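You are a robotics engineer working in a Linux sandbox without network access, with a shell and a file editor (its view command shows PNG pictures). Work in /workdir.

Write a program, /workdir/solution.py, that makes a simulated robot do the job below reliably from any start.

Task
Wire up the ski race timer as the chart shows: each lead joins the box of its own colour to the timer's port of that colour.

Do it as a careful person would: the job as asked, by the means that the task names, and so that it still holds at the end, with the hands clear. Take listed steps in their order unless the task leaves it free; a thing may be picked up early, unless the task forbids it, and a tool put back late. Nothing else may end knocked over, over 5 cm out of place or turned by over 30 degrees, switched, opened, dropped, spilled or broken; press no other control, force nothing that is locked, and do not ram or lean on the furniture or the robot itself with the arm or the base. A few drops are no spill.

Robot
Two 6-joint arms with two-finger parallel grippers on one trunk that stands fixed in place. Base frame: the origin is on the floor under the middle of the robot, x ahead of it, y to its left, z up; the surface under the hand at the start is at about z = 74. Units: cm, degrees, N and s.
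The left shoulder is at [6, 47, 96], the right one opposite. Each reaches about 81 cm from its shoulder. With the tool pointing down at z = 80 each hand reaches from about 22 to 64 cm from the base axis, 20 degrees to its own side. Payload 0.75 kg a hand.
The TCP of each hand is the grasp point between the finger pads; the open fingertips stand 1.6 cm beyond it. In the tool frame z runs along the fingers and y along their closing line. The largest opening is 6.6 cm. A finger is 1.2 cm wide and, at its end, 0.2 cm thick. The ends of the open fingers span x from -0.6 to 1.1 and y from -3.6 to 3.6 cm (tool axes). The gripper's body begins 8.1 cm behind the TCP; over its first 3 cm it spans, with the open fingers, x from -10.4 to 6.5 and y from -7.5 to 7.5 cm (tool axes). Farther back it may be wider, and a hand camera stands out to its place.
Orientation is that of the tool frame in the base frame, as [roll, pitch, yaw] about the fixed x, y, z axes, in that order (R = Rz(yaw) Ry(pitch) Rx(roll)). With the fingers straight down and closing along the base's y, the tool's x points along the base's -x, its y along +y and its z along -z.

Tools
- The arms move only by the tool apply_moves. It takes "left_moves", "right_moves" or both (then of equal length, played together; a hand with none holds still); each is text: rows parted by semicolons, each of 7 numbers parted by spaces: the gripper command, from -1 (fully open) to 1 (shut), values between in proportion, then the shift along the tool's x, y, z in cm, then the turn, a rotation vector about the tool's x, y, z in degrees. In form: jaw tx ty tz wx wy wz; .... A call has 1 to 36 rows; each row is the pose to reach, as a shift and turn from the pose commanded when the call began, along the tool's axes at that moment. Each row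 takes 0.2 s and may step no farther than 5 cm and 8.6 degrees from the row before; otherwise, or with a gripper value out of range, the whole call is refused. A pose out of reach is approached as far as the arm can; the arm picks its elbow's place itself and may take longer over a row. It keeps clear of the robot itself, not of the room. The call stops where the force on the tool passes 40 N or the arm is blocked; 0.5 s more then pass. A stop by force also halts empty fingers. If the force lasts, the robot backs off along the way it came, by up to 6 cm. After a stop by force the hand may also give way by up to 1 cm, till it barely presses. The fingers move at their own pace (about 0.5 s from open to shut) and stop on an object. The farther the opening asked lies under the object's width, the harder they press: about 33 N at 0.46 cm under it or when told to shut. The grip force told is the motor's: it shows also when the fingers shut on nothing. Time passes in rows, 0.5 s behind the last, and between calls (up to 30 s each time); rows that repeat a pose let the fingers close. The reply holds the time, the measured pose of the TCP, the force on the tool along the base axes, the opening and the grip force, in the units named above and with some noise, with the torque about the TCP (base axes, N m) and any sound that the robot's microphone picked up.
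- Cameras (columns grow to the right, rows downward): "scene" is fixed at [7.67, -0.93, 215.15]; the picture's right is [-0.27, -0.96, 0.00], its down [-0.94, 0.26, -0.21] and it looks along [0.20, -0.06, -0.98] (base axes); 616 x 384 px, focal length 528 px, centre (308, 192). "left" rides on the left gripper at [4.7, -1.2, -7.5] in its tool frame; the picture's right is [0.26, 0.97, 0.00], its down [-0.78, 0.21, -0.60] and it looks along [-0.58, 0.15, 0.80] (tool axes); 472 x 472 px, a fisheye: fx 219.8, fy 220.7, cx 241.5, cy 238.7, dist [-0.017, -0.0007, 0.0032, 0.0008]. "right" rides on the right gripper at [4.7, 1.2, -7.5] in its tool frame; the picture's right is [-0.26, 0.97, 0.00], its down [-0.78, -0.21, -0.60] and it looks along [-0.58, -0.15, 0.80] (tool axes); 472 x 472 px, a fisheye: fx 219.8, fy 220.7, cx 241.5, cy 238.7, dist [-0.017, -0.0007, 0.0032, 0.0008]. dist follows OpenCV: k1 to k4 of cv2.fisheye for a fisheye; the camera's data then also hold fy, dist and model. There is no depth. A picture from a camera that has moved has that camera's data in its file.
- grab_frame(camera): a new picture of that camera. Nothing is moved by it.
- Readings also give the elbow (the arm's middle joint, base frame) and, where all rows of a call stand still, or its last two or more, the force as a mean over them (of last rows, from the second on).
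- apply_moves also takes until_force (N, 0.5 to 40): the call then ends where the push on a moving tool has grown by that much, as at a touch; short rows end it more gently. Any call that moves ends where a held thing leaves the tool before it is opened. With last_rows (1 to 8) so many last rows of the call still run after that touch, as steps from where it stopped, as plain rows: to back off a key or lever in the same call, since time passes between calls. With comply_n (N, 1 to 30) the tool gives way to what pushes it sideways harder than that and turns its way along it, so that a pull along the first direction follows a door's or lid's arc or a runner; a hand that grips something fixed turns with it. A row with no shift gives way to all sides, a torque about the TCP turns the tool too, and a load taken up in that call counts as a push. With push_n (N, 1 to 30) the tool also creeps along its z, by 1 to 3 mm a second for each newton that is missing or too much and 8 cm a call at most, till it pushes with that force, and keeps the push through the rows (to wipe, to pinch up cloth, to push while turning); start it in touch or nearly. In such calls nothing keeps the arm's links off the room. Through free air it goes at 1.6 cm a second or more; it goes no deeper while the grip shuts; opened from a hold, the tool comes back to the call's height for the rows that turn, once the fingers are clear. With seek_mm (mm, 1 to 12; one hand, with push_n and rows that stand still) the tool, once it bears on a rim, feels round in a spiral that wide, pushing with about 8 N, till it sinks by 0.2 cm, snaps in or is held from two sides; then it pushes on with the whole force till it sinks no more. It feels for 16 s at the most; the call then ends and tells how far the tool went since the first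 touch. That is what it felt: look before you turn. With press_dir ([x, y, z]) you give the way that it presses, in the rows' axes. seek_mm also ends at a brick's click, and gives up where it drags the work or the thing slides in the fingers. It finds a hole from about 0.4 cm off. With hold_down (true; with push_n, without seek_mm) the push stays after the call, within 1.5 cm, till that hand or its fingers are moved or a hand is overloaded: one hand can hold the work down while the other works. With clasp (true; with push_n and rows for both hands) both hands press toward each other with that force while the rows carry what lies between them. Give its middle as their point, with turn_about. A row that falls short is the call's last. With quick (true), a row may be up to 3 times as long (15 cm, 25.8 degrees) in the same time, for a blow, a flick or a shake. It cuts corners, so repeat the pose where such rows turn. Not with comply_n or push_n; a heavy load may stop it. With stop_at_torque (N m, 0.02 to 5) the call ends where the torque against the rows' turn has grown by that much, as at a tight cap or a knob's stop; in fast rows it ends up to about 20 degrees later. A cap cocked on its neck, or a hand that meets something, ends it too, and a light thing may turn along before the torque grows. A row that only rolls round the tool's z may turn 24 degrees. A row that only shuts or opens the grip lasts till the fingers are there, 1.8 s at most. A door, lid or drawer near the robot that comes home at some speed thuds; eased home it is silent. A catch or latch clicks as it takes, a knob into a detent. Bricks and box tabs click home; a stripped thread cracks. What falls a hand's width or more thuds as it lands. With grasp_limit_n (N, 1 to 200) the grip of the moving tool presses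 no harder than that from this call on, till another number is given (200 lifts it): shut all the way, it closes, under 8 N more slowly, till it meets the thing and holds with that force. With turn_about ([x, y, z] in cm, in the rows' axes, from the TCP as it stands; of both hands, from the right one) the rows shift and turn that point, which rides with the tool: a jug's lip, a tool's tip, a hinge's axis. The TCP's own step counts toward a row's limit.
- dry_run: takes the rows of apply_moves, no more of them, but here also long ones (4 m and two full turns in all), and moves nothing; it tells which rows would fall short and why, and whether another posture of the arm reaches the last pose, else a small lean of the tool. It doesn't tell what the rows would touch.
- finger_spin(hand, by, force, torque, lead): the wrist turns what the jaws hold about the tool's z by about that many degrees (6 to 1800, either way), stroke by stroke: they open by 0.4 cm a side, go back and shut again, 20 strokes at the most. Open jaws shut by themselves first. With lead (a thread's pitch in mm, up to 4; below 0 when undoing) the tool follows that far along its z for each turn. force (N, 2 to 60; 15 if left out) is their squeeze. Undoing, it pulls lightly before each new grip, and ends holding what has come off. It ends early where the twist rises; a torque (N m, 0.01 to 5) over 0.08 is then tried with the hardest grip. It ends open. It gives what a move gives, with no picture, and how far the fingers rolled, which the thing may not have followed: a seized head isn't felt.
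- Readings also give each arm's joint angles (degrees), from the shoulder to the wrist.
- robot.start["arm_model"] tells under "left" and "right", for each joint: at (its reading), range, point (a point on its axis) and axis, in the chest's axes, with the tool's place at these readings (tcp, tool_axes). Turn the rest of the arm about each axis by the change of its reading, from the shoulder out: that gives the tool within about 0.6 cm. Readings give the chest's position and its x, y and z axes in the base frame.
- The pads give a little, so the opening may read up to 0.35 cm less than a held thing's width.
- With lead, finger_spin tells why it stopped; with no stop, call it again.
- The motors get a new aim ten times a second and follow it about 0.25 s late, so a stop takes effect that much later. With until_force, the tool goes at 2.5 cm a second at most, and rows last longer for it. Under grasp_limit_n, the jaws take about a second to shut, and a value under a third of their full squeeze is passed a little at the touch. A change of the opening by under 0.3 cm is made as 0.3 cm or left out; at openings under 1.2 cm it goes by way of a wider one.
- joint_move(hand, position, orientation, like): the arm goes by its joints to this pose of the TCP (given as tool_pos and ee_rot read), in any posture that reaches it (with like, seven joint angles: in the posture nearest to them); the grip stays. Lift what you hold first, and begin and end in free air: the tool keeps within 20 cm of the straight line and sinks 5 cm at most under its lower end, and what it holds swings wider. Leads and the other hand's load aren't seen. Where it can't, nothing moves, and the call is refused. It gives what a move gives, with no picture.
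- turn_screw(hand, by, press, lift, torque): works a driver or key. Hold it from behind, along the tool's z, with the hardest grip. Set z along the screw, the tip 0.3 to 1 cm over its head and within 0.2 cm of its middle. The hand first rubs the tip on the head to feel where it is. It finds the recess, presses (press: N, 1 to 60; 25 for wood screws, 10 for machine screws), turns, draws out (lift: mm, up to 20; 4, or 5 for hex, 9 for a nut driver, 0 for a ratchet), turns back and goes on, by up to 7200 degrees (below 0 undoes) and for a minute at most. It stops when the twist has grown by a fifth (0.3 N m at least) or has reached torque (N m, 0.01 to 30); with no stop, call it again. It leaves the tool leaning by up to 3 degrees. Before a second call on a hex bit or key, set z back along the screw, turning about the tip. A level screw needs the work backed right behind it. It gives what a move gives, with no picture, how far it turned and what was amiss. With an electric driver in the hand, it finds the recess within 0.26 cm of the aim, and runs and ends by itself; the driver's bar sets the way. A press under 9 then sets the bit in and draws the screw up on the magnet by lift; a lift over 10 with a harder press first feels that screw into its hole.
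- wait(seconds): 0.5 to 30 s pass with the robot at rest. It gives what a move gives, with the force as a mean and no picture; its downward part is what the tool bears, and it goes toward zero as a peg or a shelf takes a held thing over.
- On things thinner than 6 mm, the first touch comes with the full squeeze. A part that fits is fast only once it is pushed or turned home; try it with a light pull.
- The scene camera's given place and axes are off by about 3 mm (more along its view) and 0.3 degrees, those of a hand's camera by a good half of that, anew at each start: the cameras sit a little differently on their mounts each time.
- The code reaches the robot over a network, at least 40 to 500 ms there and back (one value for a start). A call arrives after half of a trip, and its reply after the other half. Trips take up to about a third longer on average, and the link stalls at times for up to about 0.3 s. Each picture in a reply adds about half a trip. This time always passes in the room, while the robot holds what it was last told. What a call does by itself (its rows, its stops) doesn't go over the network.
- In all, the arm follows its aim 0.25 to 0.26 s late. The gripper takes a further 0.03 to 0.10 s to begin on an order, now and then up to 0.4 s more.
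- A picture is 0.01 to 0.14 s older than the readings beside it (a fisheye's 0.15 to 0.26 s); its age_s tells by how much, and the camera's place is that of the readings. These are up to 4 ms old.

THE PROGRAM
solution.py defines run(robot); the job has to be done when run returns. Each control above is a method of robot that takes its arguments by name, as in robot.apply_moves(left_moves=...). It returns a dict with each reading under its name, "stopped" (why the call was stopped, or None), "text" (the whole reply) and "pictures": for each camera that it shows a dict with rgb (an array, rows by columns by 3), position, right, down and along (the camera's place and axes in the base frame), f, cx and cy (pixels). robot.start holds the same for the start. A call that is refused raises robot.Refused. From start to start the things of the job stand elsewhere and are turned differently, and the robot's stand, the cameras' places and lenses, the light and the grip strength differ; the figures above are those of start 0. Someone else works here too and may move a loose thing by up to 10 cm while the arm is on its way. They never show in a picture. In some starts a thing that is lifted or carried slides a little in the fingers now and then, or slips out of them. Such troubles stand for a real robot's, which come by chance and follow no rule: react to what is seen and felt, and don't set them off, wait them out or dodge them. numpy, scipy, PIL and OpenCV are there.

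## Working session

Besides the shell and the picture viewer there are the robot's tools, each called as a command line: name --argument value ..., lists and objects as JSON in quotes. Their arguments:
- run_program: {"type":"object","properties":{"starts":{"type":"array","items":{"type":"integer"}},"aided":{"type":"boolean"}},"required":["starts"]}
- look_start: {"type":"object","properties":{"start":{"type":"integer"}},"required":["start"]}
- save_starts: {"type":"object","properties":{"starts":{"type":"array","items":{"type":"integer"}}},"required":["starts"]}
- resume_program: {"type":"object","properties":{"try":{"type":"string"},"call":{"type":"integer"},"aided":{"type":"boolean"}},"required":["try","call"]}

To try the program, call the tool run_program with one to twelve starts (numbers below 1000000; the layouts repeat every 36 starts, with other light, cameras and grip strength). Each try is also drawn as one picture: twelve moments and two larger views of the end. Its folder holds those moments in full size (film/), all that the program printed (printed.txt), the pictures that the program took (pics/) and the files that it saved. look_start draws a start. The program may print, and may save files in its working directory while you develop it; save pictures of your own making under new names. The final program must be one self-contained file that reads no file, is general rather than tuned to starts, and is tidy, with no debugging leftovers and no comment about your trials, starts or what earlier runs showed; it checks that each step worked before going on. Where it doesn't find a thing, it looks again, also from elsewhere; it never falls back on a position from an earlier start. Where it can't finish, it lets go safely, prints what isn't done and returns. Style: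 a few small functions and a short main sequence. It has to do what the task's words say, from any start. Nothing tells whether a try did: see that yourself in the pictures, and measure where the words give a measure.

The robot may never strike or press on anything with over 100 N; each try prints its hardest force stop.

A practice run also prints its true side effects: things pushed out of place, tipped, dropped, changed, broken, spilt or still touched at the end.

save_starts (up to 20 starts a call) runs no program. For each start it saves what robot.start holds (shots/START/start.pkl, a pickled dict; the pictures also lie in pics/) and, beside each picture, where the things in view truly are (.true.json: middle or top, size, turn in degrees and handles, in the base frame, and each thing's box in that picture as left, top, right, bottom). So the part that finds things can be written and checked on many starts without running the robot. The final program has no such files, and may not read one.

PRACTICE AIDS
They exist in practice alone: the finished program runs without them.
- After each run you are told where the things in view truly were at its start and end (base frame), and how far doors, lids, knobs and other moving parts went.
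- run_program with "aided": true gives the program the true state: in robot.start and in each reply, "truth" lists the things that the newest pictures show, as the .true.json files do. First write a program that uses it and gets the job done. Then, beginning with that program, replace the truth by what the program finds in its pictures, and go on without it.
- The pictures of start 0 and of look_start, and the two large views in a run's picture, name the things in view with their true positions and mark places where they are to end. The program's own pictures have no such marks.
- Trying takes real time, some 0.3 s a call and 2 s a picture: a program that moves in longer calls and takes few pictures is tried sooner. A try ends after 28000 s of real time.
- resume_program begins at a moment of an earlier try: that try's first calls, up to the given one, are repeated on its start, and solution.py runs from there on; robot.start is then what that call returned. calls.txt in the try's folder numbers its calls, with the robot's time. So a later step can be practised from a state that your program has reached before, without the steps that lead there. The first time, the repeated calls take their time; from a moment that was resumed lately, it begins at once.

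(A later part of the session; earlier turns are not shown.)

```bash
cd /workdir && cat src/70_act.py src/80_main.py
```

```text
# ---------------------------------------------------------------- handling plugs

LOOKOUTS = ((15, 101), (9, 98), (22, 104))       # y and z from which the left hand looks at the table
SWEEP = np.array([0, 8, 16, 8, 0, -8, -16, -8, 0, 0])  # rolls of the wrist that sweep a pin's tip 1 cm to each side
WIGGLE = [(6, 8)] * 2 + [(6, -8)] * 2 + [(-6, 8)] * 2 + [(-6, -8)] * 2 + [(0, 0)]  # N to the left and up in a push


def park(arm):
    """Take the hand, open, to its place at the side."""
    arm.opening = OPEN
    if arm.astray:
        arm.jump(station(arm, *PARK))
    else:
        arm.move(station(arm, *PARK))


def look_around(arms, bench, attempt):
    """Map the table anew with both hands; a deep table takes two pictures from each."""
    views = []
    for arm in arms:
        for x in np.linspace(bench.front - 9, 38, 1 + (bench.front > 50.5)):
            arm.move(station(arm, x, *LOOKOUTS[attempt % len(LOOKOUTS)], 0, 0, 0))
            views.append(arm.look())
        arm.jump(station(arm, *PARK))            # so that the errors of relative moves do not add up
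    bench.table = bench.map(views, (EDGE - 3, bench.front + 2), (-55, 55))


def holds(arm):
    return arm.opening == 0 and 1.1 < arm.width() < 1.6


def check_held(arm):
    if not holds(arm):
        raise Absent(f"the {arm.hand} hand holds no plug")


def haul(arm, *targets, **options):
    """Move with a plug in the hand; a move that is stopped is put down to a cord."""
    try:
        arm.move(*targets, **options)
    except Trouble as trouble:
        raise Covered("the plug is held back or has slipped") from trouble
    check_held(arm)


def look_down(arm, bench, place, style):
    """Bring the open hand over a place on the table, clear of the boxes; return its view and a map made from it."""
    tool = grasp(place, style)
    tips = apply(inv(bench.row) @ tool, [(0, 3.6, 1.6), (0, -3.6, 1.6)])
    tool = twist((-max(tips[:, 0].max() + 2.5, 0), 0, 0)) @ tool
    arm.move(raised(tool, 13), raised(tool, 7))
    view = arm.look()
    return view, bench.map_round(view, place)


def look_closely(arm, bench, colour, plug, style):
    """A lying plug's exact pose as seen from over it."""
    for _ in range(3):
        (view, near), expected = look_down(arm, bench, plug, style), plug
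        score, plug = max(find_plugs(*near, colour),
                          key=lambda found: min(found[0], 0.7) - 0.04 * distance(found[1], expected))
        plug, fit = fit_plug(view, plug @ pose(yaw=style[2]), colour, np.array([0.3, 0.2, 0.1, 4, 2]))
        dbg("  close look", ncall(arm.robot), round(score, 2), round(fit, 2), expected[:3, 3], plug[:3, 3], round(yaw_of(expected)), round(yaw_of(plug)), "pitch", np.degrees(plug[2, 0]).round(1))
        plug = bench.lying(*plug[:2, 3], yaw_of(plug) + style[2])
        if score < 0.35 or fit < 0.25:
            break
        if not bench.can_grasp(arm, plug, style, spare=0):
            raise Trouble(f"the {colour} plug cannot be grasped as it lies")
        if distance(plug, expected) < 2 and abs(yaw_of(inv(expected) @ plug)) < 25:
            return plug
        arm.move(raised(arm.pose(), 6))
    raise Absent(f"the {colour} plug is not where it was seen")


def close_on(arm, tool, down, squeeze=200):
    """Come down round what lies on the table, aiming this far below it, and shut the fingers."""
    arm.grip(AJAR)
    for height in (3.5, 2.4, 1.7, 1.6, 1.5):
        arm.move(raised(tool, height))
        miss = (inv(raised(tool, height)) @ arm.pose())[:3, 3]
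        dbg("   descend", height, miss)
        if height < 2 and abs(miss[1]) < 0.25 and norm(miss) < 0.45:
            break
    arm.move(raised(tool, -down), step=1, learn=False)
    dbg("   down", (inv(tool) @ arm.pose())[:3, 3], arm.reply[arm.hand + "_contact_force"])
    arm.relax()
    dbg("   relaxed", (inv(tool) @ arm.pose())[:3, 3], arm.reply[arm.hand + "_contact_force"])
    arm.grip(0, squeeze)
    dbg("   width", arm.width(), ncall(arm.robot))


def way_up(arm, bench, plug, style):
    """Poses that lift a lying plug tail first, as steeply as can be, so that a cord across its pin stays behind."""
    tip, hand = plug @ pose((HALF + PIN, 0, 0.4)), pose((-HALF - PIN, 0, 0)) @ inv(plug) @ grasp(plug, style)
    for steep in (55, 45, 35, 20):
        stages = ((steep / 2, 0), (steep, 0), (steep, 5))
        way = [tip @ pose(pitch=-tilt) @ twist((-back, 0, 0)) @ hand for tilt, back in stages]
        way.append(raised(way[-1], 9 - 9.5 * np.sin(np.radians(steep))))
        if all(bench.clearance(tool) > 0.8 and arm.posture(tool) is not None for tool in way):
            dbg("   tail first", steep)
            return way
    return [raised(grasp(plug, style), 7)]


def pick(arm, bench, plug, style, wary):
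    """Grasp a plug and lift it; if wary, not with a cord in the fingers."""
    close_on(arm, grasp(plug, style), 0.15)
    check_held(arm)
    if wary and arm.width() > 2 * RADIUS - 0.03:
        raise Covered("a cord is caught with the plug")
    haul(arm, *way_up(arm, bench, plug, style), step=2, learn=False)


def tug(arm, bench, colour, plug, style, spot, cord):
    """Take a lead by its cord and drag that to a spot; a plug that hangs over the table's edge is hoisted first."""
    seen = [inv(cord) @ found for found in find_cords(*look_down(arm, bench, cord, style)[1], colour)]
    seen = [found[:3, 3] for found in seen if abs(found[0, 0]) > 0.8 and norm(found[:3, 3]) < 2.5]
    if not seen:
        raise Absent(f"the {colour} cord is not where it was seen")
    tool, end = grasp(cord @ twist(min(seen, key=norm)), style), grasp(spot, style)
    dbg("  tug", ncall(arm.robot), cord[:2, 3], min(seen, key=norm))
    close_on(arm, tool, 0.4, squeeze=8)
    way = [raised(tool, 2), *hoist(bench, arm, colour, plug, tool), raised(end, 2.5), raised(end, 0.7)]
    dbg("  way", [w[:3, 3] for w in way])
    arm.move(*way, step=1.2, learn=False)
    bench.laid.append((colour, twist((spot - cord)[:3, 3]) @ plug))


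def carry(arm, bench, target):
    """Take a held plug to a pose, in a lane that keeps clear of the boxes and of the robot's stand."""
    ends = [arm.pose(), target.copy()]
    if distance(ends[0], target) < 7 and norm(turn_of(inv(target) @ ends[0])) < 25:
        ends = []
    for end in ends:
        end[0, 3], end[2, 3] = np.clip(end[0, 3], 30, bench.front - 11), bench.height + 9.5
    haul(arm, *[end for end in ends if arm.posture(end) is not None], target, step=2.4)


def lay_down(arm, bench, tool):
    carry(arm, bench, raised(tool, 4))
    arm.move(raised(tool, 1.2))
    arm.move(raised(tool, 0.1), step=1, learn=False)
    arm.grip(AJAR)
    arm.move(raised(tool, 13))


def tip_in(arm, socket, held):
    """Where the pin's tip is: how deep in the socket, how far to its left and above it."""
    return apply(inv(socket) @ arm.pose() @ held, (HALF + PIN, 0, 0))


def measure(arm, bench, key):
    """Bring the plug before a socket; find the socket's pose and the plug's pose in the hand in one picture."""
    socket = rolled(arm, bench.sockets[key])
    carry(arm, bench, offered(socket, HELD, *STAND_OFF))
    view = arm.look()
    plug, fit = fit_plug(view, arm.pose() @ HELD, key[0], np.array([0.5, 0.15, 0.25, 1.5, 7]))
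    held, seen = inv(arm.pose()) @ plug, fit_socket([view], socket, key, depth=False)
    slid = inv(HELD) @ held
    dbg("  measure", ncall(arm.robot), round(fit, 2), "held", slid[:3, 3], turn_of(slid), "socket", (inv(socket) @ seen)[:3, 3], "q", arm.angles())
    if occupied(view, seen, key[0]):
        bench.filled[key] = False
        raise Trouble("there seems to be a plug in it already")
    if fit < 0.25 or abs(slid[0, 3]) > 0.9 or abs(slid[2, 3]) > 0.6 or norm(turn_of(slid)) > 13:
        raise Trouble("the plug lies badly in the hand")
    return seen, held


def find_hole(arm, socket, held, spread):
    """Set the tip on the socket a little above its hole, then sweep it from side to side and down till it is in."""
    for depth, up in ((-3.5, 1.2), (-2.2, 0.6), (-1.4, 0.25), (-0.9, 0.1), (-0.5, 0)):
        arm.move(offered(socket, held, depth, 0, spread + up))
        dbg("   near", depth, tip_in(arm, socket, held))
    dbg("   trail", ncall(arm.robot), arm.trail[0], arm.trail[1])
    for depth in (-0.15, 0.2, 0.5):
        arm.move(offered(socket, held, depth, 0, spread), learn=False)
        dbg("   touch", depth, tip_in(arm, socket, held), arm.reply[arm.hand + "_contact_force"])
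        if tip_in(arm, socket, held)[0] < depth - 0.2:
            break
    for up in np.arange(spread, -2.5 * spread, -0.07):
        check_held(arm)
        target = offered(socket, held, tip_in(arm, socket, held)[0], 0, up)
        arm.press(target, socket, [(4, 0, 0)] * len(SWEEP), spread * SWEEP)
        dbg("   sweep", ncall(arm.robot), round(up, 2), tip_in(arm, socket, held), arm.reply[arm.hand + "_contact_force"])
        if tip_in(arm, socket, held)[0] > 0.65:
            return True
    arm.move(offered(socket, held, -1.5), offered(socket, held, -3, 0, 1), step=1, learn=False)
    return False


def work(arm, socket, held, way):
    """Push (way 1) or pull (-1) at a plug in strokes, harder where it sticks, and yield its depth after each."""
    force, depth = 8, tip_in(arm, socket, held)[0]
    while force <= 44 and holds(arm):
        arm.press(offered(socket, held, depth), socket, [(way * min(force, 30), *side) for side in WIGGLE])
        before, depth = depth, tip_in(arm, socket, held)[0]
        dbg("   push" if way > 0 else "   pull", ncall(arm.robot), force, tip_in(arm, socket, held), turn_of(inv(socket) @ arm.pose() @ held), arm.reply[arm.hand + "_contact_force"], arm.width(), arm.reply.get("heard"))
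        force += 1 if abs(depth - before) > (0.5 if force < 32 else 0.15) else 4
        yield depth


def let_go(arm):
    arm.relax()
    arm.grip(AJAR)
    arm.move(arm.pose() @ twist((0, 0, -6)), step=2)
    arm.grip(OPEN)


def push_home(arm, socket, held):
    """Push a plug in, with one more stroke after it snaps; let go, draw back and tell whether it has snapped."""
    snaps, snapped = arm.snaps, False
    for depth in work(arm, socket, held, 1):
        if snapped or depth > PIN + 0.6:
            break
        snapped = arm.snaps > snaps
    let_go(arm)
    return arm.snaps > snaps


def pull_out(arm, socket, held):
    """Pull a plug out, or else let go of it; tell whether it has come out."""
    if any(depth < 1.2 and holds(arm) for depth in work(arm, socket, held, -1)):
        arm.move(offered(socket, held, -1), offered(socket, held, -3, 0, 1), step=1, learn=False)
        return True
    let_go(arm)
    return False


def seated(arm, key, socket):
    """The pose of the plug that sits in a socket below the hand, and the gap that is left before its shoulder."""
    view = arm.look()
    socket = fit_socket([view], socket, key, depth=False)
    plug, fit = fit_plug(view, socket @ pose((-HALF - 0.3, 0, 0)), key[0], np.array([1, 0.02, 0.02, 0.3, 0.3]))
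    gap = -HALF - (inv(socket) @ plug)[0, 3]
    dbg("  seated", ncall(arm.robot), round(fit, 2), round(PIN - gap, 2), (inv(socket) @ plug)[:3, 3], turn_of(inv(socket) @ plug))
    if fit > 0.2 and gap > -0.3:
        return plug, gap
    if occupied(view, socket, key[0]):           # a cord spoils the fit: assume a gap that calls for one more push
        return socket @ pose((-HALF - 0.15, 0, 0)), 0.15
    raise Trouble(f"there is no plug in the {key[0]} {key[1]}")


def grasp_again(arm, socket, plug, gap):
    """Take hold of a plug that sits in a socket, and return its pose in the hand."""
    tool, arm.opening = offered(socket, HELD, PIN - gap), AJAR
    for back in (3.5, 2.4, 1.2, 0):
        arm.move(tool @ twist((0, 0, -back)), step=1, learn=back > 2)
    arm.grip(0)
    return inv(arm.pose()) @ plug


def secure(arm, bench, key, socket, snapped):
    """See that a socket's plug is home. One that is not is grasped anew and pushed, and at last pulled out."""
    for attempt in range(4):
        bench.filled.pop(key, None)
        plug, gap = seated(arm, key, socket)
        bench.filled[key] = gap < 0.2 if attempt else gap < 0.11 and snapped
        if bench.filled[key] or attempt == 3:
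            return
        held = grasp_again(arm, socket, plug, gap)
        if attempt != 2 or bench.pulled.count(key) > 2:
            push_home(arm, socket, held)
        elif pull_out(arm, socket, held):
            bench.pulled.append(key)
            del bench.filled[key]
            raise Trouble(f"something is in the way in the {key[0]} {key[1]}")


def unhook(arm, bench, socket, anchor):
    """Swing a held plug's pin down and out from under the cord that leads to an anchor, and back over that cord."""
    place, side = (bench.front - 16, socket[1, 3], bench.height + 12), np.sign(anchor[1, 3] - socket[1, 3])
    way = [pose(place, side * yaw, pitch) @ inv(HELD) for yaw, pitch in ((55, -45), (110, -45), (110, 20), (0, 20))]
    dbg("  unhook", ncall(arm.robot), side, [arm.posture(tool) is not None for tool in way])
    haul(arm, *[tool for tool in way if arm.posture(tool) is not None], step=2.4)


def plug_in(arm, bench, key):
    if key in bench.pulled and bench.anchors(key[0]):
        unhook(arm, bench, bench.sockets[key], *bench.anchors(key[0]))
    for spread in (0.15, 0.25, 0.35):
        socket, held = measure(arm, bench, key)
        if find_hole(arm, socket, held, spread):
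            secure(arm, bench, key, socket, push_home(arm, socket, held))
            return
    raise Trouble(f"the plug does not go into the {key[0]} {key[1]}")


@contextlib.contextmanager
def or_lay_down(arm, bench, tool):
    """If what follows fails with a plug in the air, lay that down."""
    try:
        yield
    except Trouble:
        if holds(arm) and arm.pose()[2, 3] > bench.height + 2.5:
            lay_down(arm, bench, tool)
        raise


def withdraw(arm, bench):
    """Let go of whatever is between the fingers, go straight up, so that a cord slips off them, and away."""
    with contextlib.suppress(Trouble):
        if arm.opening == 0:
            arm.grip(AJAR)
        height = arm.pose()[2, 3] - bench.height
        if height < 12:
            back = arm.pose() @ twist((0, 0, -5 if height > 3 else 0))
            tops = [raised(back, bench.height + top - back[2, 3]) for top in (15, 20, 25)]
            arm.move(back, *itertools.takewhile(lambda top: arm.posture(top, 0) is not None, tops), learn=False)
    with contextlib.suppress(Trouble):
        park(arm)


# ---------------------------------------------------------------- the job

# The yellow and blue leads, which lie in front, are tied to the timer before any lead is swept across the table.
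ORDER = (("yellow", "port"), ("blue", "port"), ("blue", "box"), ("yellow", "box"),
         ("green", "port"), ("green", "box"), ("red", "port"), ("red", "box"))


def transfer(arm, bench, key, colour, plug, style, spot):
    """Pick up a plug, and plug it in or lay it on a spot; if that fails, put it back."""
    wary = Covered not in bench.missed(colour, plug)
    plug = look_closely(arm, bench, colour, plug, style)
    with or_lay_down(arm, bench, grasp(plug, style)):
        pick(arm, bench, plug, style, wary)
        if spot is None:
            plug_in(arm, bench, key)
        else:
            lay_down(arm, bench, grasp(spot, style))
            bench.laid.append((colour, spot))


def take_step(bench, key, arm, colour, plug, style, spot, cord):
    try:
        if cord is None:
            transfer(arm, bench, key, colour, plug, style, spot)
        else:
            bench.misses += [(colour, cord, Trouble), (colour, plug, Trouble)]
            tug(arm, bench, colour, plug, style, spot, cord)
    except Trouble as trouble:
        if cord is None:
            bench.misses.append((colour, plug, type(trouble)))
        raise
    finally:
        withdraw(arm, bench)


def connect(arms, bench, key):
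    """Get a loose plug of its colour into a socket."""
    failures = 0
    for _ in range(12):
        if key in bench.filled or failures > 6:
            return
        try:
            look_around(arms, bench, failures)
            dbg("##", key, ncall(arms[0].robot), [(round(float(s), 2), *p[:2, 3].round(1).tolist(), round(yaw_of(p))) for s, p in find_plugs(*bench.table, key[0])], [a.hand for a in able(arms, bench.sockets[key])])
            step = plan(bench, arms, key)
            dbg("  plan", step.arm.hand, step.colour, step.plug[:2, 3], step.style, None if step.spot is None else (step.spot[:2, 3], round(yaw_of(step.spot))), "" if step.cord is None else ("TUG", step.cord[:2, 3]))
            take_step(bench, key, *step)
        except Trouble as trouble:
            dbg("  TROUBLE", trouble, ncall(arms[0].robot))
            print(f"Not yet in the {key[0]} {key[1]}: {trouble}.")
            failures += 1


def inspect(arms, bench, key):
    """Look whether a socket has its plug; if that is not home, push it home or lay it down before the socket."""
    arm = able(arms, bench.sockets[key])[0]
    socket = rolled(arm, bench.sockets[key])
    over, spot = offered(socket, HELD, PIN) @ twist((0, 0, -7)), bench.lying(bench.front - 15, socket[1, 3], 0)
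    with contextlib.suppress(Trouble), or_lay_down(arm, bench, grasp(spot, BEST_STYLE)):
        arm.move(raised(over, 6), over)
        secure(arm, bench, key, socket, bench.filled.get(key))
    withdraw(arm, bench)


def explore(arms):
    """Calibrate the arms and find the sockets, looking again if that does not work."""
    for attempt in range(3):
        try:
            for arm in arms:
                park(arm)
            views = survey(arms[0], attempt) + survey(arms[1], attempt)
            calibrate(arms, views)
            bench = Bench(find_sockets(views))
            dbg("cal", arms[0].error, arms[1].error, "height", bench.height, {k: s[:3, 3].round(2).tolist() for k, s in bench.sockets.items()})
            if not all(able(arms, socket) for socket in bench.sockets.values()):
                raise Trouble("a socket seems to be out of reach")
            return bench
        except Trouble as trouble:
            print(f"Looking again, as {trouble}.")
    return None


def run(robot):
    arms = [Arm(robot, "left"), Arm(robot, "right")]
    bench = explore(arms)
    if bench is None:
        print("No lead is plugged in: the sockets were not found.")
        return
    for _ in range(4):
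        for key in ORDER:
            connect(arms, bench, key)
        for key in ORDER:
            inspect(arms, bench, key)
        undone = [" ".join(key) for key in ORDER if not bench.filled.get(key)]
        if not undone:
            break
    print("Not plugged in fully: " + ", ".join(undone) + "." if undone else "All four leads are plugged in.")
```

```bash
cd /workdir && cat src/60_plan.py
```

```text
# ---------------------------------------------------------------- planning

EDGES = (  # of one side of the gripper with its fingers ajar, in the tool's axes; the first is the fingertip's
    ((-0.5, 1.45, 1.5), (0.95, 1.45, 1.5)),
    ((-0.5, 1.45, 1.5), (-2.8, 3.7, -4.5)), ((0.95, 1.45, 1.5), (2.8, 3.7, -4.5)),
    ((-3, 7.5, -8), (2.5, 7.5, -8)), ((-3, 0, -8), (-3, 7.5, -8)), ((2.5, 0, -8), (2.5, 7.5, -8)),
    ((-10.4, 2.4, -10), (-3, 2.4, -12)), ((6.5, 2.4, -8.2), (5, 2.4, -7.3)), ((3.5, 3, -10), (3.5, 3, -22)))
GRIPPER = np.concatenate([np.linspace(*edge, 8) * (1, side, 1) for edge in EDGES for side in (1, -1)])

# A style is the lean, roll and yaw of the tool on what it grasps. A plug is plugged in from the best style alone.
BEST_STYLE = (LEAN, 0, 0)
STYLES = sorted(itertools.product((LEAN, 10, -10), (0, 12, -12, 24, -24), (0, 180)),
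                key=lambda style: abs(style[1]) + style[2] / 10)
CORD_STYLES = [(lean, 0, yaw) for yaw in (0, 180, 25, -25, 155, -155) for lean in (10, -10, LEAN)]

# An arm takes a plug and lays it on a spot or, with no spot, plugs it in. Given a cord, it drags that to the spot.
Step = collections.namedtuple("Step", "arm colour plug style spot cord", defaults=(None, None))


class Bench:
    """The table with its row of boxes, and what is known of the plugs."""

    def __init__(self, sockets):
        self.sockets, self.row = sockets, sockets[COLOURS[0], "port"]
        self.height = np.mean([socket[2, 3] for socket in sockets.values()]) - SOCKET_HEIGHT
        self.front = min(socket[0, 3] for socket in sockets.values())
        self.filled = {}                         # for each socket with a plug in it, whether that is home
        self.pulled = []                         # sockets from which a plug had to be pulled out again
        self.misses = []                         # colour, place and kind of trouble of what could not be taken
        self.laid = []                           # colours and places of plugs that were laid down
        self.table = None                        # the newest map of the whole table

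    def map(self, views, xs, ys):
        """The tints at the height of lying plugs, and the points that they belong to."""
        points = grid(np.arange(*xs, 0.2), np.arange(*ys, 0.2), self.height + RADIUS)
        on_table = (apply(inv(self.row), points)[..., :1] < -0.5) & (points[..., :1] > EDGE)
        tints = mosaic(views, points, (0, 0, 1))
        tints[..., :-1] -= cv2.medianBlur((255 * tints[..., :-1]).astype(np.uint8), 41) / 255
        return tints.clip(0) * on_table, points

    def map_round(self, view, place):
        x, y, _ = place[:3, 3]
        return self.map([view], (x - 8, x + 8), (y - 8, y + 8))

    def missed(self, colour, place):
        """The kinds of trouble that were met at a place."""
        return [kind for name, where, kind in self.misses if name == colour and distance(where, place) < 3]

    def just_laid(self, colour, plug):
        return any(name == colour and distance(where, plug) < 4 for name, where in self.laid[-1:])

    def loose(self, colour, least, near=None):
        """The plugs of a colour that lie on the table, or on the strip of it that leads to a socket."""
        strip = slice(None) if near is None else abs(self.table[1][0, :, 1] - self.sockets[near][1, 3]) < 11
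        found = find_plugs(*[layers[:, strip] for layers in self.table], colour)
        found = [(score - 0.2 * self.missed(colour, plug).count(Absent), plug) for score, plug in found]
        found = [(score, plug) for score, plug in found if score > least and not self.is_plugged(colour, plug)]
        found = sorted(found, key=lambda item: -item[0])[:2 - len(self.anchors(colour))]
        return [plug for score, plug in found if score > min(found[0][0] - 0.3, 0.45)]

    def cords(self, colour):
        """Poses along a lead's cord, but for the stretch that hangs from a socket."""
        return [cord for cord in find_cords(*self.table, colour) if cord[0, 3] < self.front - 12
                or all(abs(cord[1, 3] - socket[1, 3]) > 4.5 for socket in self.anchors(colour))]

    def strays(self, colour):
        """Places where a cord goes out of sight: in between the boxes, over the table's edge, or anywhere else."""
        cords = [cord[:2, 3] for cord in self.cords(colour) if abs(cord[0, 0]) > 0.5]
        points = self.table[1].reshape(-1, 3)
        ends = [points[(lengths * (lengths < CORD)).argmax()] for lengths in self.from_anchors(colour)]
        return ([self.lying(self.front, y, 0) for x, y in cords if x > self.front - 3]
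                + [self.lying(EDGE - 1, y, 180) for x, y in cords if x < EDGE + 3] + [pose(end) for end in ends])

    def anchors(self, colour):
        """The sockets that hold an end of a lead."""
        return [self.sockets[key] for key in self.filled if key[0] == colour]

    def from_anchors(self, colour):
        """For each of these sockets a map of the lengths of cord from there."""
        return [cord_lengths(*self.table, colour, self.lying(self.front - 4, socket[1, 3], 0))
                for socket in self.anchors(colour)]

    def in_the_way(self, plug, key):
        """Whether a plug lies where it could not be taken once this socket is filled."""
        x, y, _ = (inv(self.sockets[key]) @ plug)[:3, 3]
        return x > -8 and abs(y) < 5.5

    def is_plugged(self, colour, plug):
        """Whether this is how a plug that sits in a socket shows in the map."""
        places = [inv(socket) @ plug for socket in self.anchors(colour)]
        return any(place[0, 3] > -3 and abs(place[1, 3]) < 4 and abs(place[0, 0]) > 0.9 for place in places)

    def spots(self):
        """A grid of x, y and yaw for laying plugs down."""
        return grid(np.arange(EDGE + 7, self.front - 9, 2), np.arange(-40, 41, 2), np.arange(-105, 106, 15))

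    @functools.cache
    def ease(self, arm):
        """For each spot, how likely an arm can grasp a plug laid there, which may spring round a little."""
        reached = [self.can_grasp(arm, self.lying(*spot)) for spot in self.spots.reshape(-1, 3)]
        reached = np.reshape(reached, self.spots.shape[:3]).astype(float)
        return reached * gaussian_filter(reached, (0.7, 1.2, 1.5), mode="nearest")

    def lying(self, x, y, yaw):
        return pose((x, y, self.height + RADIUS), yaw)

    def clearance(self, tool):
        """How far the gripper stays from the boxes, from plugs that are in and from the robot's stand."""
        points = apply(tool, GRIPPER)
        height, before = points[:, 2] - self.height, -apply(inv(self.row), points)[:, 0]
        tall = np.any([abs(points[:, 1] - self.sockets[colour, "box"][1, 3]) < 8.5 for colour in TALL], axis=0)
        gaps = [np.maximum(before - 2 * tall * (height > 7), height - 11 - 5.5 * tall),
                np.maximum(points[:, 0] - 18, height - 10)]
        for key in self.filled:
            local = apply(inv(self.sockets[key]), points)
            gaps.append(np.maximum(-local[:, 0] - 4, norm(local[:, 1:], axis=1) - RADIUS))
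        return np.min(gaps)

    def can_grasp(self, arm, plug, style=BEST_STYLE, spare=4):
        tool = grasp(plug, style)
        return (all(self.clearance(raised(tool, by)) > 0.3 + spare / 8 for by in (0, 2, 4))
                and all(arm.posture(raised(tool, by), spare) is not None for by in (13, 0, 7)))


def raised(tool, by):
    return twist((0, 0, by)) @ tool


def grasp(plug, style):
    """The tool's pose round a lying plug, a little behind its middle, with the fingertips on the table."""
    lean, roll, yaw = style
    tool = tool_pose(apply(plug, (-0.25, 0, 0)), yaw_of(plug) + yaw, lean, roll)
    too_low = plug[2, 3] - RADIUS - apply(tool, GRIPPER[:16])[:, 2].min()
    return tool @ twist((0, 0, too_low / tool[2, 2]))


HELD = inv(grasp(pose(), BEST_STYLE))            # where a plug is meant to lie in the hand


def offered(socket, held, depth, left=0.0, up=0.0, pitch=0.0):
    """The tool's pose that holds the pin's tip this deep in a socket."""
    return socket @ pose((depth - HALF - PIN, left, up), pitch=pitch) @ inv(held)


STAND_OFF = (-6.5, 0, 2, -12)                    # depth, left, up and pitch from where plug and socket are measured


def rolled(arm, socket):
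    """The socket's pose, rolled about its axis so that this arm can work it; None if it cannot."""
    for roll in (0, 8, -8, 16, -16, 24, -24):
        turned = socket @ pose(roll=roll * arm.side)
        postures = [arm.posture(offered(turned, HELD, *place)) for place in ((PIN + 0.5,), (0,), (-3, 0, 1), STAND_OFF)]
        if all(angles is not None for angles in postures) and np.ptp(postures, axis=0).max() < 75:
            return turned
    return None


def able(arms, socket):
    """The arms that can work a socket, the one that does it with less roll first."""
    arms = [arm for arm in arms if rolled(arm, socket) is not None]
    return sorted(arms, key=lambda arm: abs(rolled(arm, socket)[2, 1]))


def free_spots(bench, takers, colour, plug):
    """Poses to lay a plug down in for a taker, the best first; a lead with no end in must not trail to the edge."""
    (tints, points), (x, y, yaw) = bench.table, np.moveaxis(bench.spots, -1, 0)
    clutter = tints[..., :-1].max(2) * (norm(points - plug[:3, 3], axis=-1) > 2)
    covers = [patch(clutter, turn, -2, 2, -2.5, 2.5) + patch(clutter, turn, -4.9, 4.9, -2, 2) for turn in yaw[0, 0]]
    cells = [np.indices(x.shape)[2], (x - points[0, 0, 0]) / 0.2, (y - points[0, 0, 1]) / 0.2]
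    ease, turn = np.max([bench.ease(arm) for arm in takers], axis=0), abs((yaw - yaw_of(plug) + 180) % 360 - 180)
    cost = map_coordinates(covers, cells, order=0) + 0.004 * np.hypot(x - plug[0, 3], y - plug[1, 3]) + 0.0008 * turn
    cost += 0.002 * abs(y - bench.sockets[colour, "port"][1, 3]) - 0.25 * ease
    cost += sum(0.04 * (np.hypot(x - old[0, 3], y - old[1, 3]) < 4.5) for name, old in bench.laid if name == colour)
    if not bench.anchors(colour):
        cost += 0.015 * (EDGE + 11 + 25 * np.cos(np.radians(yaw)) - x).clip(0) + 0.0015 * turn
    return [bench.lying(*spot) for spot in bench.spots[ease > 0.5][np.argsort(cost[ease > 0.5])]]


def plan_relay(bench, arms, takers, colour, plug):
    """A step that lays a plug where one of the takers can grasp it; None if there is none."""
    grasps = [(arm, style) for style in STYLES for arm in sorted(arms, key=lambda arm: arm not in takers)
              if bench.can_grasp(arm, plug, style)]
    skip = len(bench.missed(colour, plug)) // 2 % max(len(grasps), 1)
    spots, grasps = free_spots(bench, takers, colour, plug), grasps[skip:] + grasps[:skip]
    for first, (arm, style) in itertools.product(range(0, len(spots), 25), grasps):
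        for spot in spots[first:first + 25]:
            if bench.can_grasp(arm, spot, style):
                return Step(arm, colour, plug, style, spot)
    return None


def hoist(bench, arm, colour, plug, tool):
    """The detour, high over the boxes, on which a held cord draws up a plug that hangs over the table's edge."""
    ys = (bench.anchors(colour) or [tool])[0][1, 3] + arm.side * np.arange(0, 20, 4)
    tops = [tool_pose((bench.front - 2, y, bench.height + 28), lean=50) @ pose(yaw=180 * (tool[0, 0] > 0)) for y in ys]
    return [top for top in tops if plug[0, 3] < EDGE and arm.posture(top) is not None][:1]


def tug_spots(bench, colour, plug, cord, length):
    """Poses to drag a cord to, held at this length from its plug, so that the plug follows to the open table."""
    middle, leash = ((EDGE + bench.front) / 2, bench.sockets[colour, "port"][1, 3], 0), distance(cord, plug)
    if plug[0, 3] < EDGE:                        # far to the side, or the slack cord would push it back over the edge
        ys = (bench.anchors(colour) or [cord])[0][1, 3] + np.array([-20, -15, 15, 20])
        return [bench.lying(bench.front - 17, y, yaw_of(cord)) for y in sorted(ys, key=lambda y: -abs(y - cord[1, 3]))]

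    def cost(spot):
        return abs((spot + (plug - spot) * leash / distance(spot, plug))[:3, 3] - middle) @ (0.7, 0.2, 0)

    spots = [twist(far * pose(yaw=yaw)[:3, 0]) @ cord for far in (7, 10, 13) for yaw in range(0, 360, 30)]
    return sorted((spot for spot in spots if spot[0, 3] > EDGE + 3 and distance(spot, plug) > leash + 4
                   and all(distance(spot, socket) < CORD - length for socket in bench.anchors(colour))), key=cost)


def plan_tug(bench, arms, colour, plug):
    """A step that draws a plug, or the end of its cord that shows, to the open table; None if there is none."""
    lengths, plugs, cords = cord_lengths(*bench.table, colour, plug), [plug] + bench.loose(colour, 0.45), []
    costs = lengths + sum(12 * (lengths > others) for others in bench.from_anchors(colour))
    for cord in bench.cords(colour):
        cell = norm(bench.table[1] - cord[:3, 3], axis=-1).argmin()
        clear = EDGE + 2 < cord[0, 3] < bench.front - 3 and min(distance(cord, other) for other in plugs) > 3.5
        if clear and lengths.flat[cell] < (30 if plug[0, 3] > EDGE else 8.5):
            cords.append((costs.flat[cell] + 5 * len(bench.missed(colour, cord)), lengths.flat[cell], cord))
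    for _, length, cord in sorted(cords, key=lambda item: item[0]):
        grasps = [(arm, style) for style in CORD_STYLES for arm in arms if bench.can_grasp(arm, cord, style)]
        for spot, (arm, style) in itertools.product(tug_spots(bench, colour, plug, cord, length)[:8], grasps):
            if bench.can_grasp(arm, spot, style):
                return Step(arm, colour, plug, style, spot, cord)
    return None


def steps(bench, arms, key):
    """Steps toward filling a socket, the best first.

    Of two loose plugs the one nearer to the table's edge goes first, as its pull swings the other away from there.
    """
    for colour in COLOURS:
        for plug in bench.loose(colour, 0.6, key) if colour != key[0] else ():
            if bench.in_the_way(plug, key) and len(bench.missed(colour, plug)) < 3:
                yield plan_relay(bench, arms, arms, colour, plug)
    colour, takers = key[0], able(arms, bench.sockets[key])
    plugs = sorted(bench.loose(colour, 0.3), key=lambda plug: (
        len(bench.missed(colour, plug)) // 4, not bench.just_laid(colour, plug),
        not bench.in_the_way(plug, key), plug[0, 3]))
    for plug in plugs:
        missed = bench.missed(colour, plug)
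        if missed[-1:] == [Covered] or len(missed) in (3, 5):
            yield plan_tug(bench, arms, colour, plug)
        for arm in takers:
            if len(missed) < 2 and bench.can_grasp(arm, plug):
                yield Step(arm, colour, plug, BEST_STYLE)
        yield plan_relay(bench, arms, takers, colour, plug)
    for plug in sorted(plugs + bench.strays(colour), key=lambda plug: len(bench.missed(colour, plug)) // 2):
        yield plan_tug(bench, arms, colour, plug)


def plan(bench, arms, key):
    for step in filter(None, steps(bench, arms, key)):
        return step
    raise Trouble(f"no {key[0]} plug lies where it can be grasped")
```

```bash
cd /workdir && cat src/10_base.py src/20_view.py src/30_arm.py; cat build.sh
```

```text
"""Wire up the ski race timer: each lead joins the box of its colour to the timer's port of that colour.

The hand cameras first calibrate the arms and find the eight sockets. For each socket a plug of its colour is
then found on the table, laid handier if need be, picked up, felt into the hole, pushed home and looked at.

Lengths are in cm, angles in degrees, poses are 4 x 4 matrices in the base frame. A plug's pose has its
origin in the middle of the coloured body and its x axis along the pin; a socket's x axis points into it.
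"""
import collections
import contextlib
import functools
import itertools

import cv2
import numpy as np
from numpy.linalg import inv, norm, solve
from scipy.ndimage import gaussian_filter, map_coordinates
from scipy.optimize import minimize
from scipy.spatial.transform import Rotation
from scipy.stats import siegelslopes

COLOURS = ("green", "red", "yellow", "blue")
HUES = np.array([(-0.7, 1, -0.3), (1, -0.6, -0.4), (0.6, 0.4, -1), (-0.7, -0.3, 1)]) * [[1.6], [0.85], [0.75], [0.8]]
TALL = ("green", "yellow", "blue")               # the boxes that stand higher than the timer
TABLE, EDGE = 74.0, 21.3                         # the table's height, until it is measured, and its near edge
SOCKET_HEIGHT, DISC = 4.5, 1.45                  # a socket over the table, the radius of the disc round it
RADIUS, HALF, BOOT, PIN = 0.725, 1.5, 1.045, 3.0  # a plug: its body's radius and half length, boot and pin
CORD = 54                                        # a lead's length
OPEN, AJAR = 6.6, 2.5                            # openings of the fingers
LEAN = 30                                        # of the fingers, out of the vertical toward a held plug's pin
JOINTS = [0, 1, 3, 4, 5, 6]                      # the joints that move, among the seven that are read
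STIFFNESS = np.array([2.4, 4.5, 4.5, 1.4, 3, 1])  # of these joints, N m for a degree


class Trouble(Exception):
    """A step did not work."""


class Absent(Trouble):
    """A thing is not where it was seen."""


class Covered(Trouble):
    """A cord lies across a plug."""


# ---------------------------------------------------------------- geometry

def twist(shift, turn=(0, 0, 0)):
    matrix = np.eye(4)
    matrix[:3, :3] = cv2.Rodrigues(np.radians(np.asarray(turn, float)))[0]
    matrix[:3, 3] = shift
    return matrix


def pose(position=(0, 0, 0), yaw=0.0, pitch=0.0, roll=0.0):
    """A pose whose x axis is turned left by yaw and up by pitch, and rolled about itself."""
    return twist(position, (0, 0, yaw)) @ twist(0, (0, -pitch, 0)) @ twist(0, (roll, 0, 0))


def tool_pose(position=(0, 0, 0), yaw=0.0, lean=0.0, roll=0.0):
    """The tool with its camera facing yaw and its fingers leaning that way out of the vertical."""
    return pose(position, yaw, roll=roll) @ pose(pitch=lean) @ np.diag([-1.0, 1, -1, 1])


def turn_of(matrix):
    return Rotation.from_matrix(matrix[:3, :3]).as_rotvec(degrees=True)


def yaw_of(matrix):
    return np.degrees(np.arctan2(matrix[1, 0], matrix[0, 0]))


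def distance(one, other):
    return norm((one - other)[:3, 3])


def apply(matrix, points):
    return np.asarray(points) @ matrix[:3, :3].T + matrix[:3, 3]


def grid(*ranges):
    return np.squeeze(np.stack(np.meshgrid(*ranges, indexing="ij"), -1))


def between(start, end):
    """Poses from start to end, without the start, no farther apart than a row may step."""
    shift, turn = end[:3, 3] - start[:3, 3], turn_of(inv(start) @ end)
    count = int(max(norm(shift) / 4.5, norm(turn) / 8)) + 1
    return [twist(shift * k / count) @ start @ twist(0, turn * k / count) for k in range(1, count + 1)]


def climb(score, steps):
    """The values near zero that give the highest score, searched with these first steps."""
    simplex = np.r_[np.zeros((1, len(steps))), np.eye(len(steps))]
    options = {"initial_simplex": simplex, "xatol": 0.02, "fatol": 1.0}
    return minimize(lambda x: -score(x * steps), simplex[0], method="Nelder-Mead", options=options).x * steps


# ---------------------------------------------------------------- pictures

class View:
    """A hand camera's picture, with the posture it was taken in."""

    def __init__(self, arm, picture):
        self.arm, self.rgb, self.angles = arm, picture["rgb"], arm.angles()
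        self.read = twist(picture["position"], turn_of(np.c_[picture["right"], picture["down"], picture["along"]]))
        self.centre = np.array([picture["cx"], picture["cy"]])
        self.focal = np.array([picture["f"], picture["fy"]])
        self.lens = [*picture["dist"][::-1], 1]
        self.pose = self.corrected(arm.error)

    def corrected(self, error):
        """The camera's pose, given the errors of the joints' readings and of the camera's mount."""
        change = self.arm.forward(self.angles + error[:6])[0] @ inv(self.arm.forward(self.angles)[0])
        return change @ self.read @ twist(error[6:9], error[9:])

    def pixels(self, points):
        local = apply(inv(self.pose), points)
        radius = np.hypot(local[..., 0], local[..., 1]) + 1e-9
        angle = np.arctan2(radius, local[..., 2])
        scale = angle * np.polyval(self.lens, angle ** 2) / radius
        return self.centre + self.focal * local[..., :2] * scale[..., None]

    def rays(self, pixels):
        """Directions in the camera's own axes."""
        flat = (pixels - self.centre) / self.focal
        angle = radius = norm(flat, axis=-1) + 1e-9
        for _ in range(6):
            angle = radius / np.polyval(self.lens, angle ** 2)
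        return np.concatenate([flat * (np.sin(angle) / radius)[..., None], np.cos(angle)[..., None]], -1)

    def sample(self, image, points):
        """What an image of this view holds at a grid of points in the room."""
        return cv2.remap(image, self.pixels(points).astype(np.float32), None, cv2.INTER_LINEAR)

    def soft(self):
        return cv2.GaussianBlur(self.rgb.astype(np.float32), (0, 0), 0.7)

    def tints(self):
        """How strongly each pixel shows each of the colours, and, in a last layer, how dark it is."""
        light = cv2.medianBlur(self.rgb, 71)[..., 1:2] / self.arm.white[1]
        r, g, b = np.moveaxis(self.soft / self.arm.white / light.clip(0.7, 1.1), 2, 0)
        layers = [5.5 * (g - np.maximum(r, b)), 2 * (r - np.maximum(g, b)) - 0.1, 2.3 * (np.minimum(r, g) - 1.15 * b),
                  2.2 * (b - np.maximum(r, g)), 1.5 - 2.2 * np.max([r, g, b], axis=0)]
        return np.dstack(layers).clip(0, 1).astype(np.float32)

    def hues(self):
        """For each colour an image that is brighter where the picture leans toward that colour."""
        return dict(zip(COLOURS, np.moveaxis(self.soft / self.arm.white @ HUES.T, 2, 0)))

    def contrast(self, colour, curves, reach):
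        """How well curves in the room lie on edges of the picture that have the colour on their left."""
        pixels = self.pixels(curves)
        along = np.gradient(pixels, axis=-2)
        normal = reach * along[..., ::-1] * (1, -1) / norm(along, axis=-1, keepdims=True)
        where = np.moveaxis(np.array([pixels + normal, pixels - normal])[..., ::-1], -1, 0)
        left, right = map_coordinates(self.hues[colour], where, order=1)
        return np.sqrt(np.maximum(left - right + 0.01, 0)).mean()


def mosaic(views, points, normal):
    """The tints of a plane, given as a grid of points, put together from the views that see it best."""
    total, weights = 0, 1e-12
    for view in views:
        ray = view.pose[:3, 3] - points
        weight = view.sample(view.arm.unhidden, points) * np.maximum(ray @ normal, 0) / norm(ray, axis=-1) ** 4
        total, weights = total + view.sample(view.tints, points) * weight[..., None], weights + weight
    return (total / weights[..., None]).astype(np.float32)


# ---------------------------------------------------------------- the arms

class Arm:
    """One arm. It is given true poses and works out the commands that take it there."""

    def __init__(self, robot, hand):
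        model, chest = robot.start["arm_model"][hand], np.array(robot.start["chest position"])
        self.robot, self.hand, self.reply = robot, hand, robot.start
        self.side = 1 if hand == "left" else -1
        self.zero, self.limits = np.array(model["at"])[JOINTS], np.array(model["range"])[JOINTS]
        self.points, self.axes = np.array(model["point"])[JOINTS] + chest, np.array(model["axis"])[JOINTS]
        self.axes /= norm(self.axes, axis=1, keepdims=True)
        self.rest = twist(model["tcp"] + chest, turn_of(np.array(model["tool_axes"]).T))
        self.error = np.zeros(12)                # of the six joints' readings, then of the camera's mount
        self.trail = np.zeros((2, 6))            # how far each joint trails its aim, turning back and forward
        self.command, self.unhidden, self.white = self.reading(), None, None
        self.opening, self.astray = OPEN, True   # astray: the commanded pose is known only roughly
        self.snaps = 0                           # how many have been heard

    def forward(self, angles):
        """The tool's pose at these joint angles, and its Jacobian."""
        matrix, axes, points = np.eye(4), [], []
        for axis, point, angle in zip(self.axes, self.points, angles - self.zero):
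            axes.append(matrix[:3, :3] @ axis)
            points.append(apply(matrix, point))
            matrix = matrix @ twist(point, axis * angle) @ twist(-point)
        matrix = matrix @ self.rest
        return matrix, np.r_[np.cross(axes, matrix[:3, 3] - points).T, np.transpose(axes)]

    def inverse(self, target, angles):
        """The joint angles for a pose, searched from the given ones; None if it is out of reach."""
        for _ in range(30):
            matrix, jacobian = self.forward(angles)
            miss = np.r_[target[:3, 3] - matrix[:3, 3], np.radians(turn_of(target @ inv(matrix)))]
            step = np.degrees(solve(jacobian, miss))
            angles = angles + step / max(1, abs(step).max() / 40)
            if abs(step).max() < 0.02:
                return angles
        return None

    def posture(self, target, spare=4):
        """The joint readings for a true pose, elbow and wrist bent with degrees to spare; None if there are none."""
        wrist = apply(target @ inv(self.rest), self.points[4]) - self.points[1]
        if norm(wrist) > 59.1 - 0.15 * spare:
            return None
        heading = -np.degrees(np.arctan2(wrist[1], wrist[0]))
        angles = self.inverse(target, np.array([heading, 15, 100, 0, 55, heading + yaw_of(-target)]))
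        if angles is None:
            return None
        if angles[4] < 0:
            angles += (0, 0, 0, 180, -2 * angles[4], 180)
        angles = (angles + 180) % 360 - 180 - self.error[:6]
        free = np.min([angles - self.limits[:, 0], self.limits[:, 1] - angles]) > 2 + spare
        return angles if free and angles[4] > 10 + spare and abs(angles[3]) < 156 - 4 * spare else None

    def reach(self, target):
        angles = self.posture(target, spare=0)
        if angles is None:
            raise Trouble(f"the {self.hand} arm cannot reach a pose")
        return angles

    def reading(self):
        turn = Rotation.from_euler("xyz", self.reply[self.hand + "_ee_rot"], degrees=True)
        return twist(self.reply[self.hand + "_tool_pos"], turn.as_rotvec(degrees=True))

    def angles(self):
        coarse = np.array(self.reply[self.hand + "_joint angles"])[JOINTS]
        fine = self.inverse(self.reading(), coarse)
        return coarse if fine is None or abs(fine - coarse).max() > 2 else fine

    def pose(self):
        return self.forward(self.angles() + self.error[:6])[0]

    def width(self):
        return self.reply[self.hand + "_width"]

    def look(self):
        return View(self, self.robot.grab_frame(camera=self.hand)["pictures"][self.hand])

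    def play(self, aims, **options):
        """Send joint aims as rows, and tell whether they all ran."""
        commands = [self.command]
        for aim in aims:
            commands += between(commands[-1], self.forward(aim)[0])
        for first in range(1, len(commands), 36):
            steps = [inv(self.command) @ command for command in commands[first:first + 36]]
            rows = [(1 - 2 * self.opening / OPEN, *step[:3, 3], *turn_of(step)) for step in steps]
            text = ";".join(" ".join(f"{value:.4f}" for value in row) for row in rows)
            try:
                self.reply = self.robot.apply_moves(**{self.hand + "_moves": text}, **options)
            except self.robot.Refused as refusal:
                raise Trouble(f"a move of the {self.hand} arm is refused") from refusal
            self.command = self.command @ steps[-1]
            self.snaps += "snap" in self.reply["text"]
            if self.reply["stopped"] or "out of reach" in self.reply["text"]:
                self.command, self.astray = self.forward(self.angles() + self.trail.mean(0))[0], True
                return False
        return True

    def jump(self, target):
        """Go to a pose in free air, whatever was commanded before."""
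        angles = self.reach(target)
        command = self.forward(angles)[0]
        turn = Rotation.from_matrix(command[:3, :3]).as_euler("xyz", degrees=True)
        try:
            self.reply = self.robot.joint_move(hand=self.hand, position=command[:3, 3].tolist(),
                                               orientation=turn.tolist(), like=np.insert(angles, 2, 0).tolist())
            self.command, self.astray = command, False
        except self.robot.Refused:
            self.move(target)

    def way(self, start, end, step):
        """Joint angles from one posture to another that take the TCP along a straight line."""
        first, last = self.forward(start)[0][:3, 3], self.forward(end)[0][:3, 3]
        count = int(max(norm(last - first) / step, abs(end - start).max() / (2.2 * step))) + 1
        for part in np.arange(1, count + 1) / count:
            angles = start + part * (end - start)
            for _ in range(4):
                matrix, jacobian = self.forward(angles)
                angles[:3] += np.degrees(solve(jacobian[:3, :3], first + part * (last - first) - matrix[:3, 3]))
            yield angles

    def lag(self):
        angles = self.angles()
        aim = self.inverse(self.command, angles)
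        return np.zeros(6) if aim is None else aim - angles

    def move(self, *targets, step=3.0, learn=True):
        """Go through poses, aiming each joint ahead by as much as it has been seen to trail."""
        path, aims, lag = [self.angles()], [], self.lag()
        for target in targets:
            for angles in self.way(path[-1], self.reach(target), step):
                turn = angles - path[-1]
                lag = np.where(abs(turn) > 0.1, np.where(turn > 0, self.trail[1], self.trail[0]), lag)
                path.append(angles)
                aims.append(angles + lag)
        if not self.play(aims + aims[-1:]):
            raise Trouble(f"the {self.hand} arm did not get to its goal")
        if learn and not self.astray:
            moved = (self.angles() - path[max(len(path) - 3, 0)]) * np.sign(turn)
            for joint in np.nonzero((moved > 0.15) & (abs(turn) > 0.1))[0]:
                side = int(turn[joint] > 0)
                self.trail[side, joint] += 0.7 * (self.lag()[joint].clip(-3.5, 1.5) - self.trail[side, joint])

    def press(self, target, axes, forces, rolls=0):
        """Press at a pose with one force after another: each soft joint is aimed ahead by what its share takes."""
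        angles = self.reach(target)
        jacobian = self.forward(angles)[1]
        onward = solve(jacobian, np.r_[axes[:3, 0], 0, 0, 0]) > 0
        leads = np.array(forces) @ axes[:3, :3].T @ jacobian[:3] / 100 / STIFFNESS
        leads *= min(1, 7 / abs(leads).max())
        leads[:, 5] += rolls
        self.play(angles + np.where(onward, self.trail[1], self.trail[0]) + leads)

    def relax(self):
        """Stay, but stop pressing on anything."""
        self.play([self.angles() + self.trail.mean(0)] * 2)

    def grip(self, opening, squeeze=200):
        self.opening = opening
        self.play([self.angles() + self.lag()] * 3, grasp_limit_n=squeeze)

#!/bin/bash
# build.sh [replay-run call] : development build;  build.sh final : the final program
cd /workdir
if [ "$1" = final ]; then cat src/[1-8]*.py | grep -v '^ *dbg(' > solution.py; python3 -c "import solution"; exit; fi
{ cat src/[1-8]*.py $EXTRA; if [ -n "$1" ]; then echo "_REPLAY=('$(ls -d /workdir/runs/$1*)',$2)"; else echo "_REPLAY=None"; fi; cat src/99_dev.py; } > solution.py
python3 -c "import solution"
```

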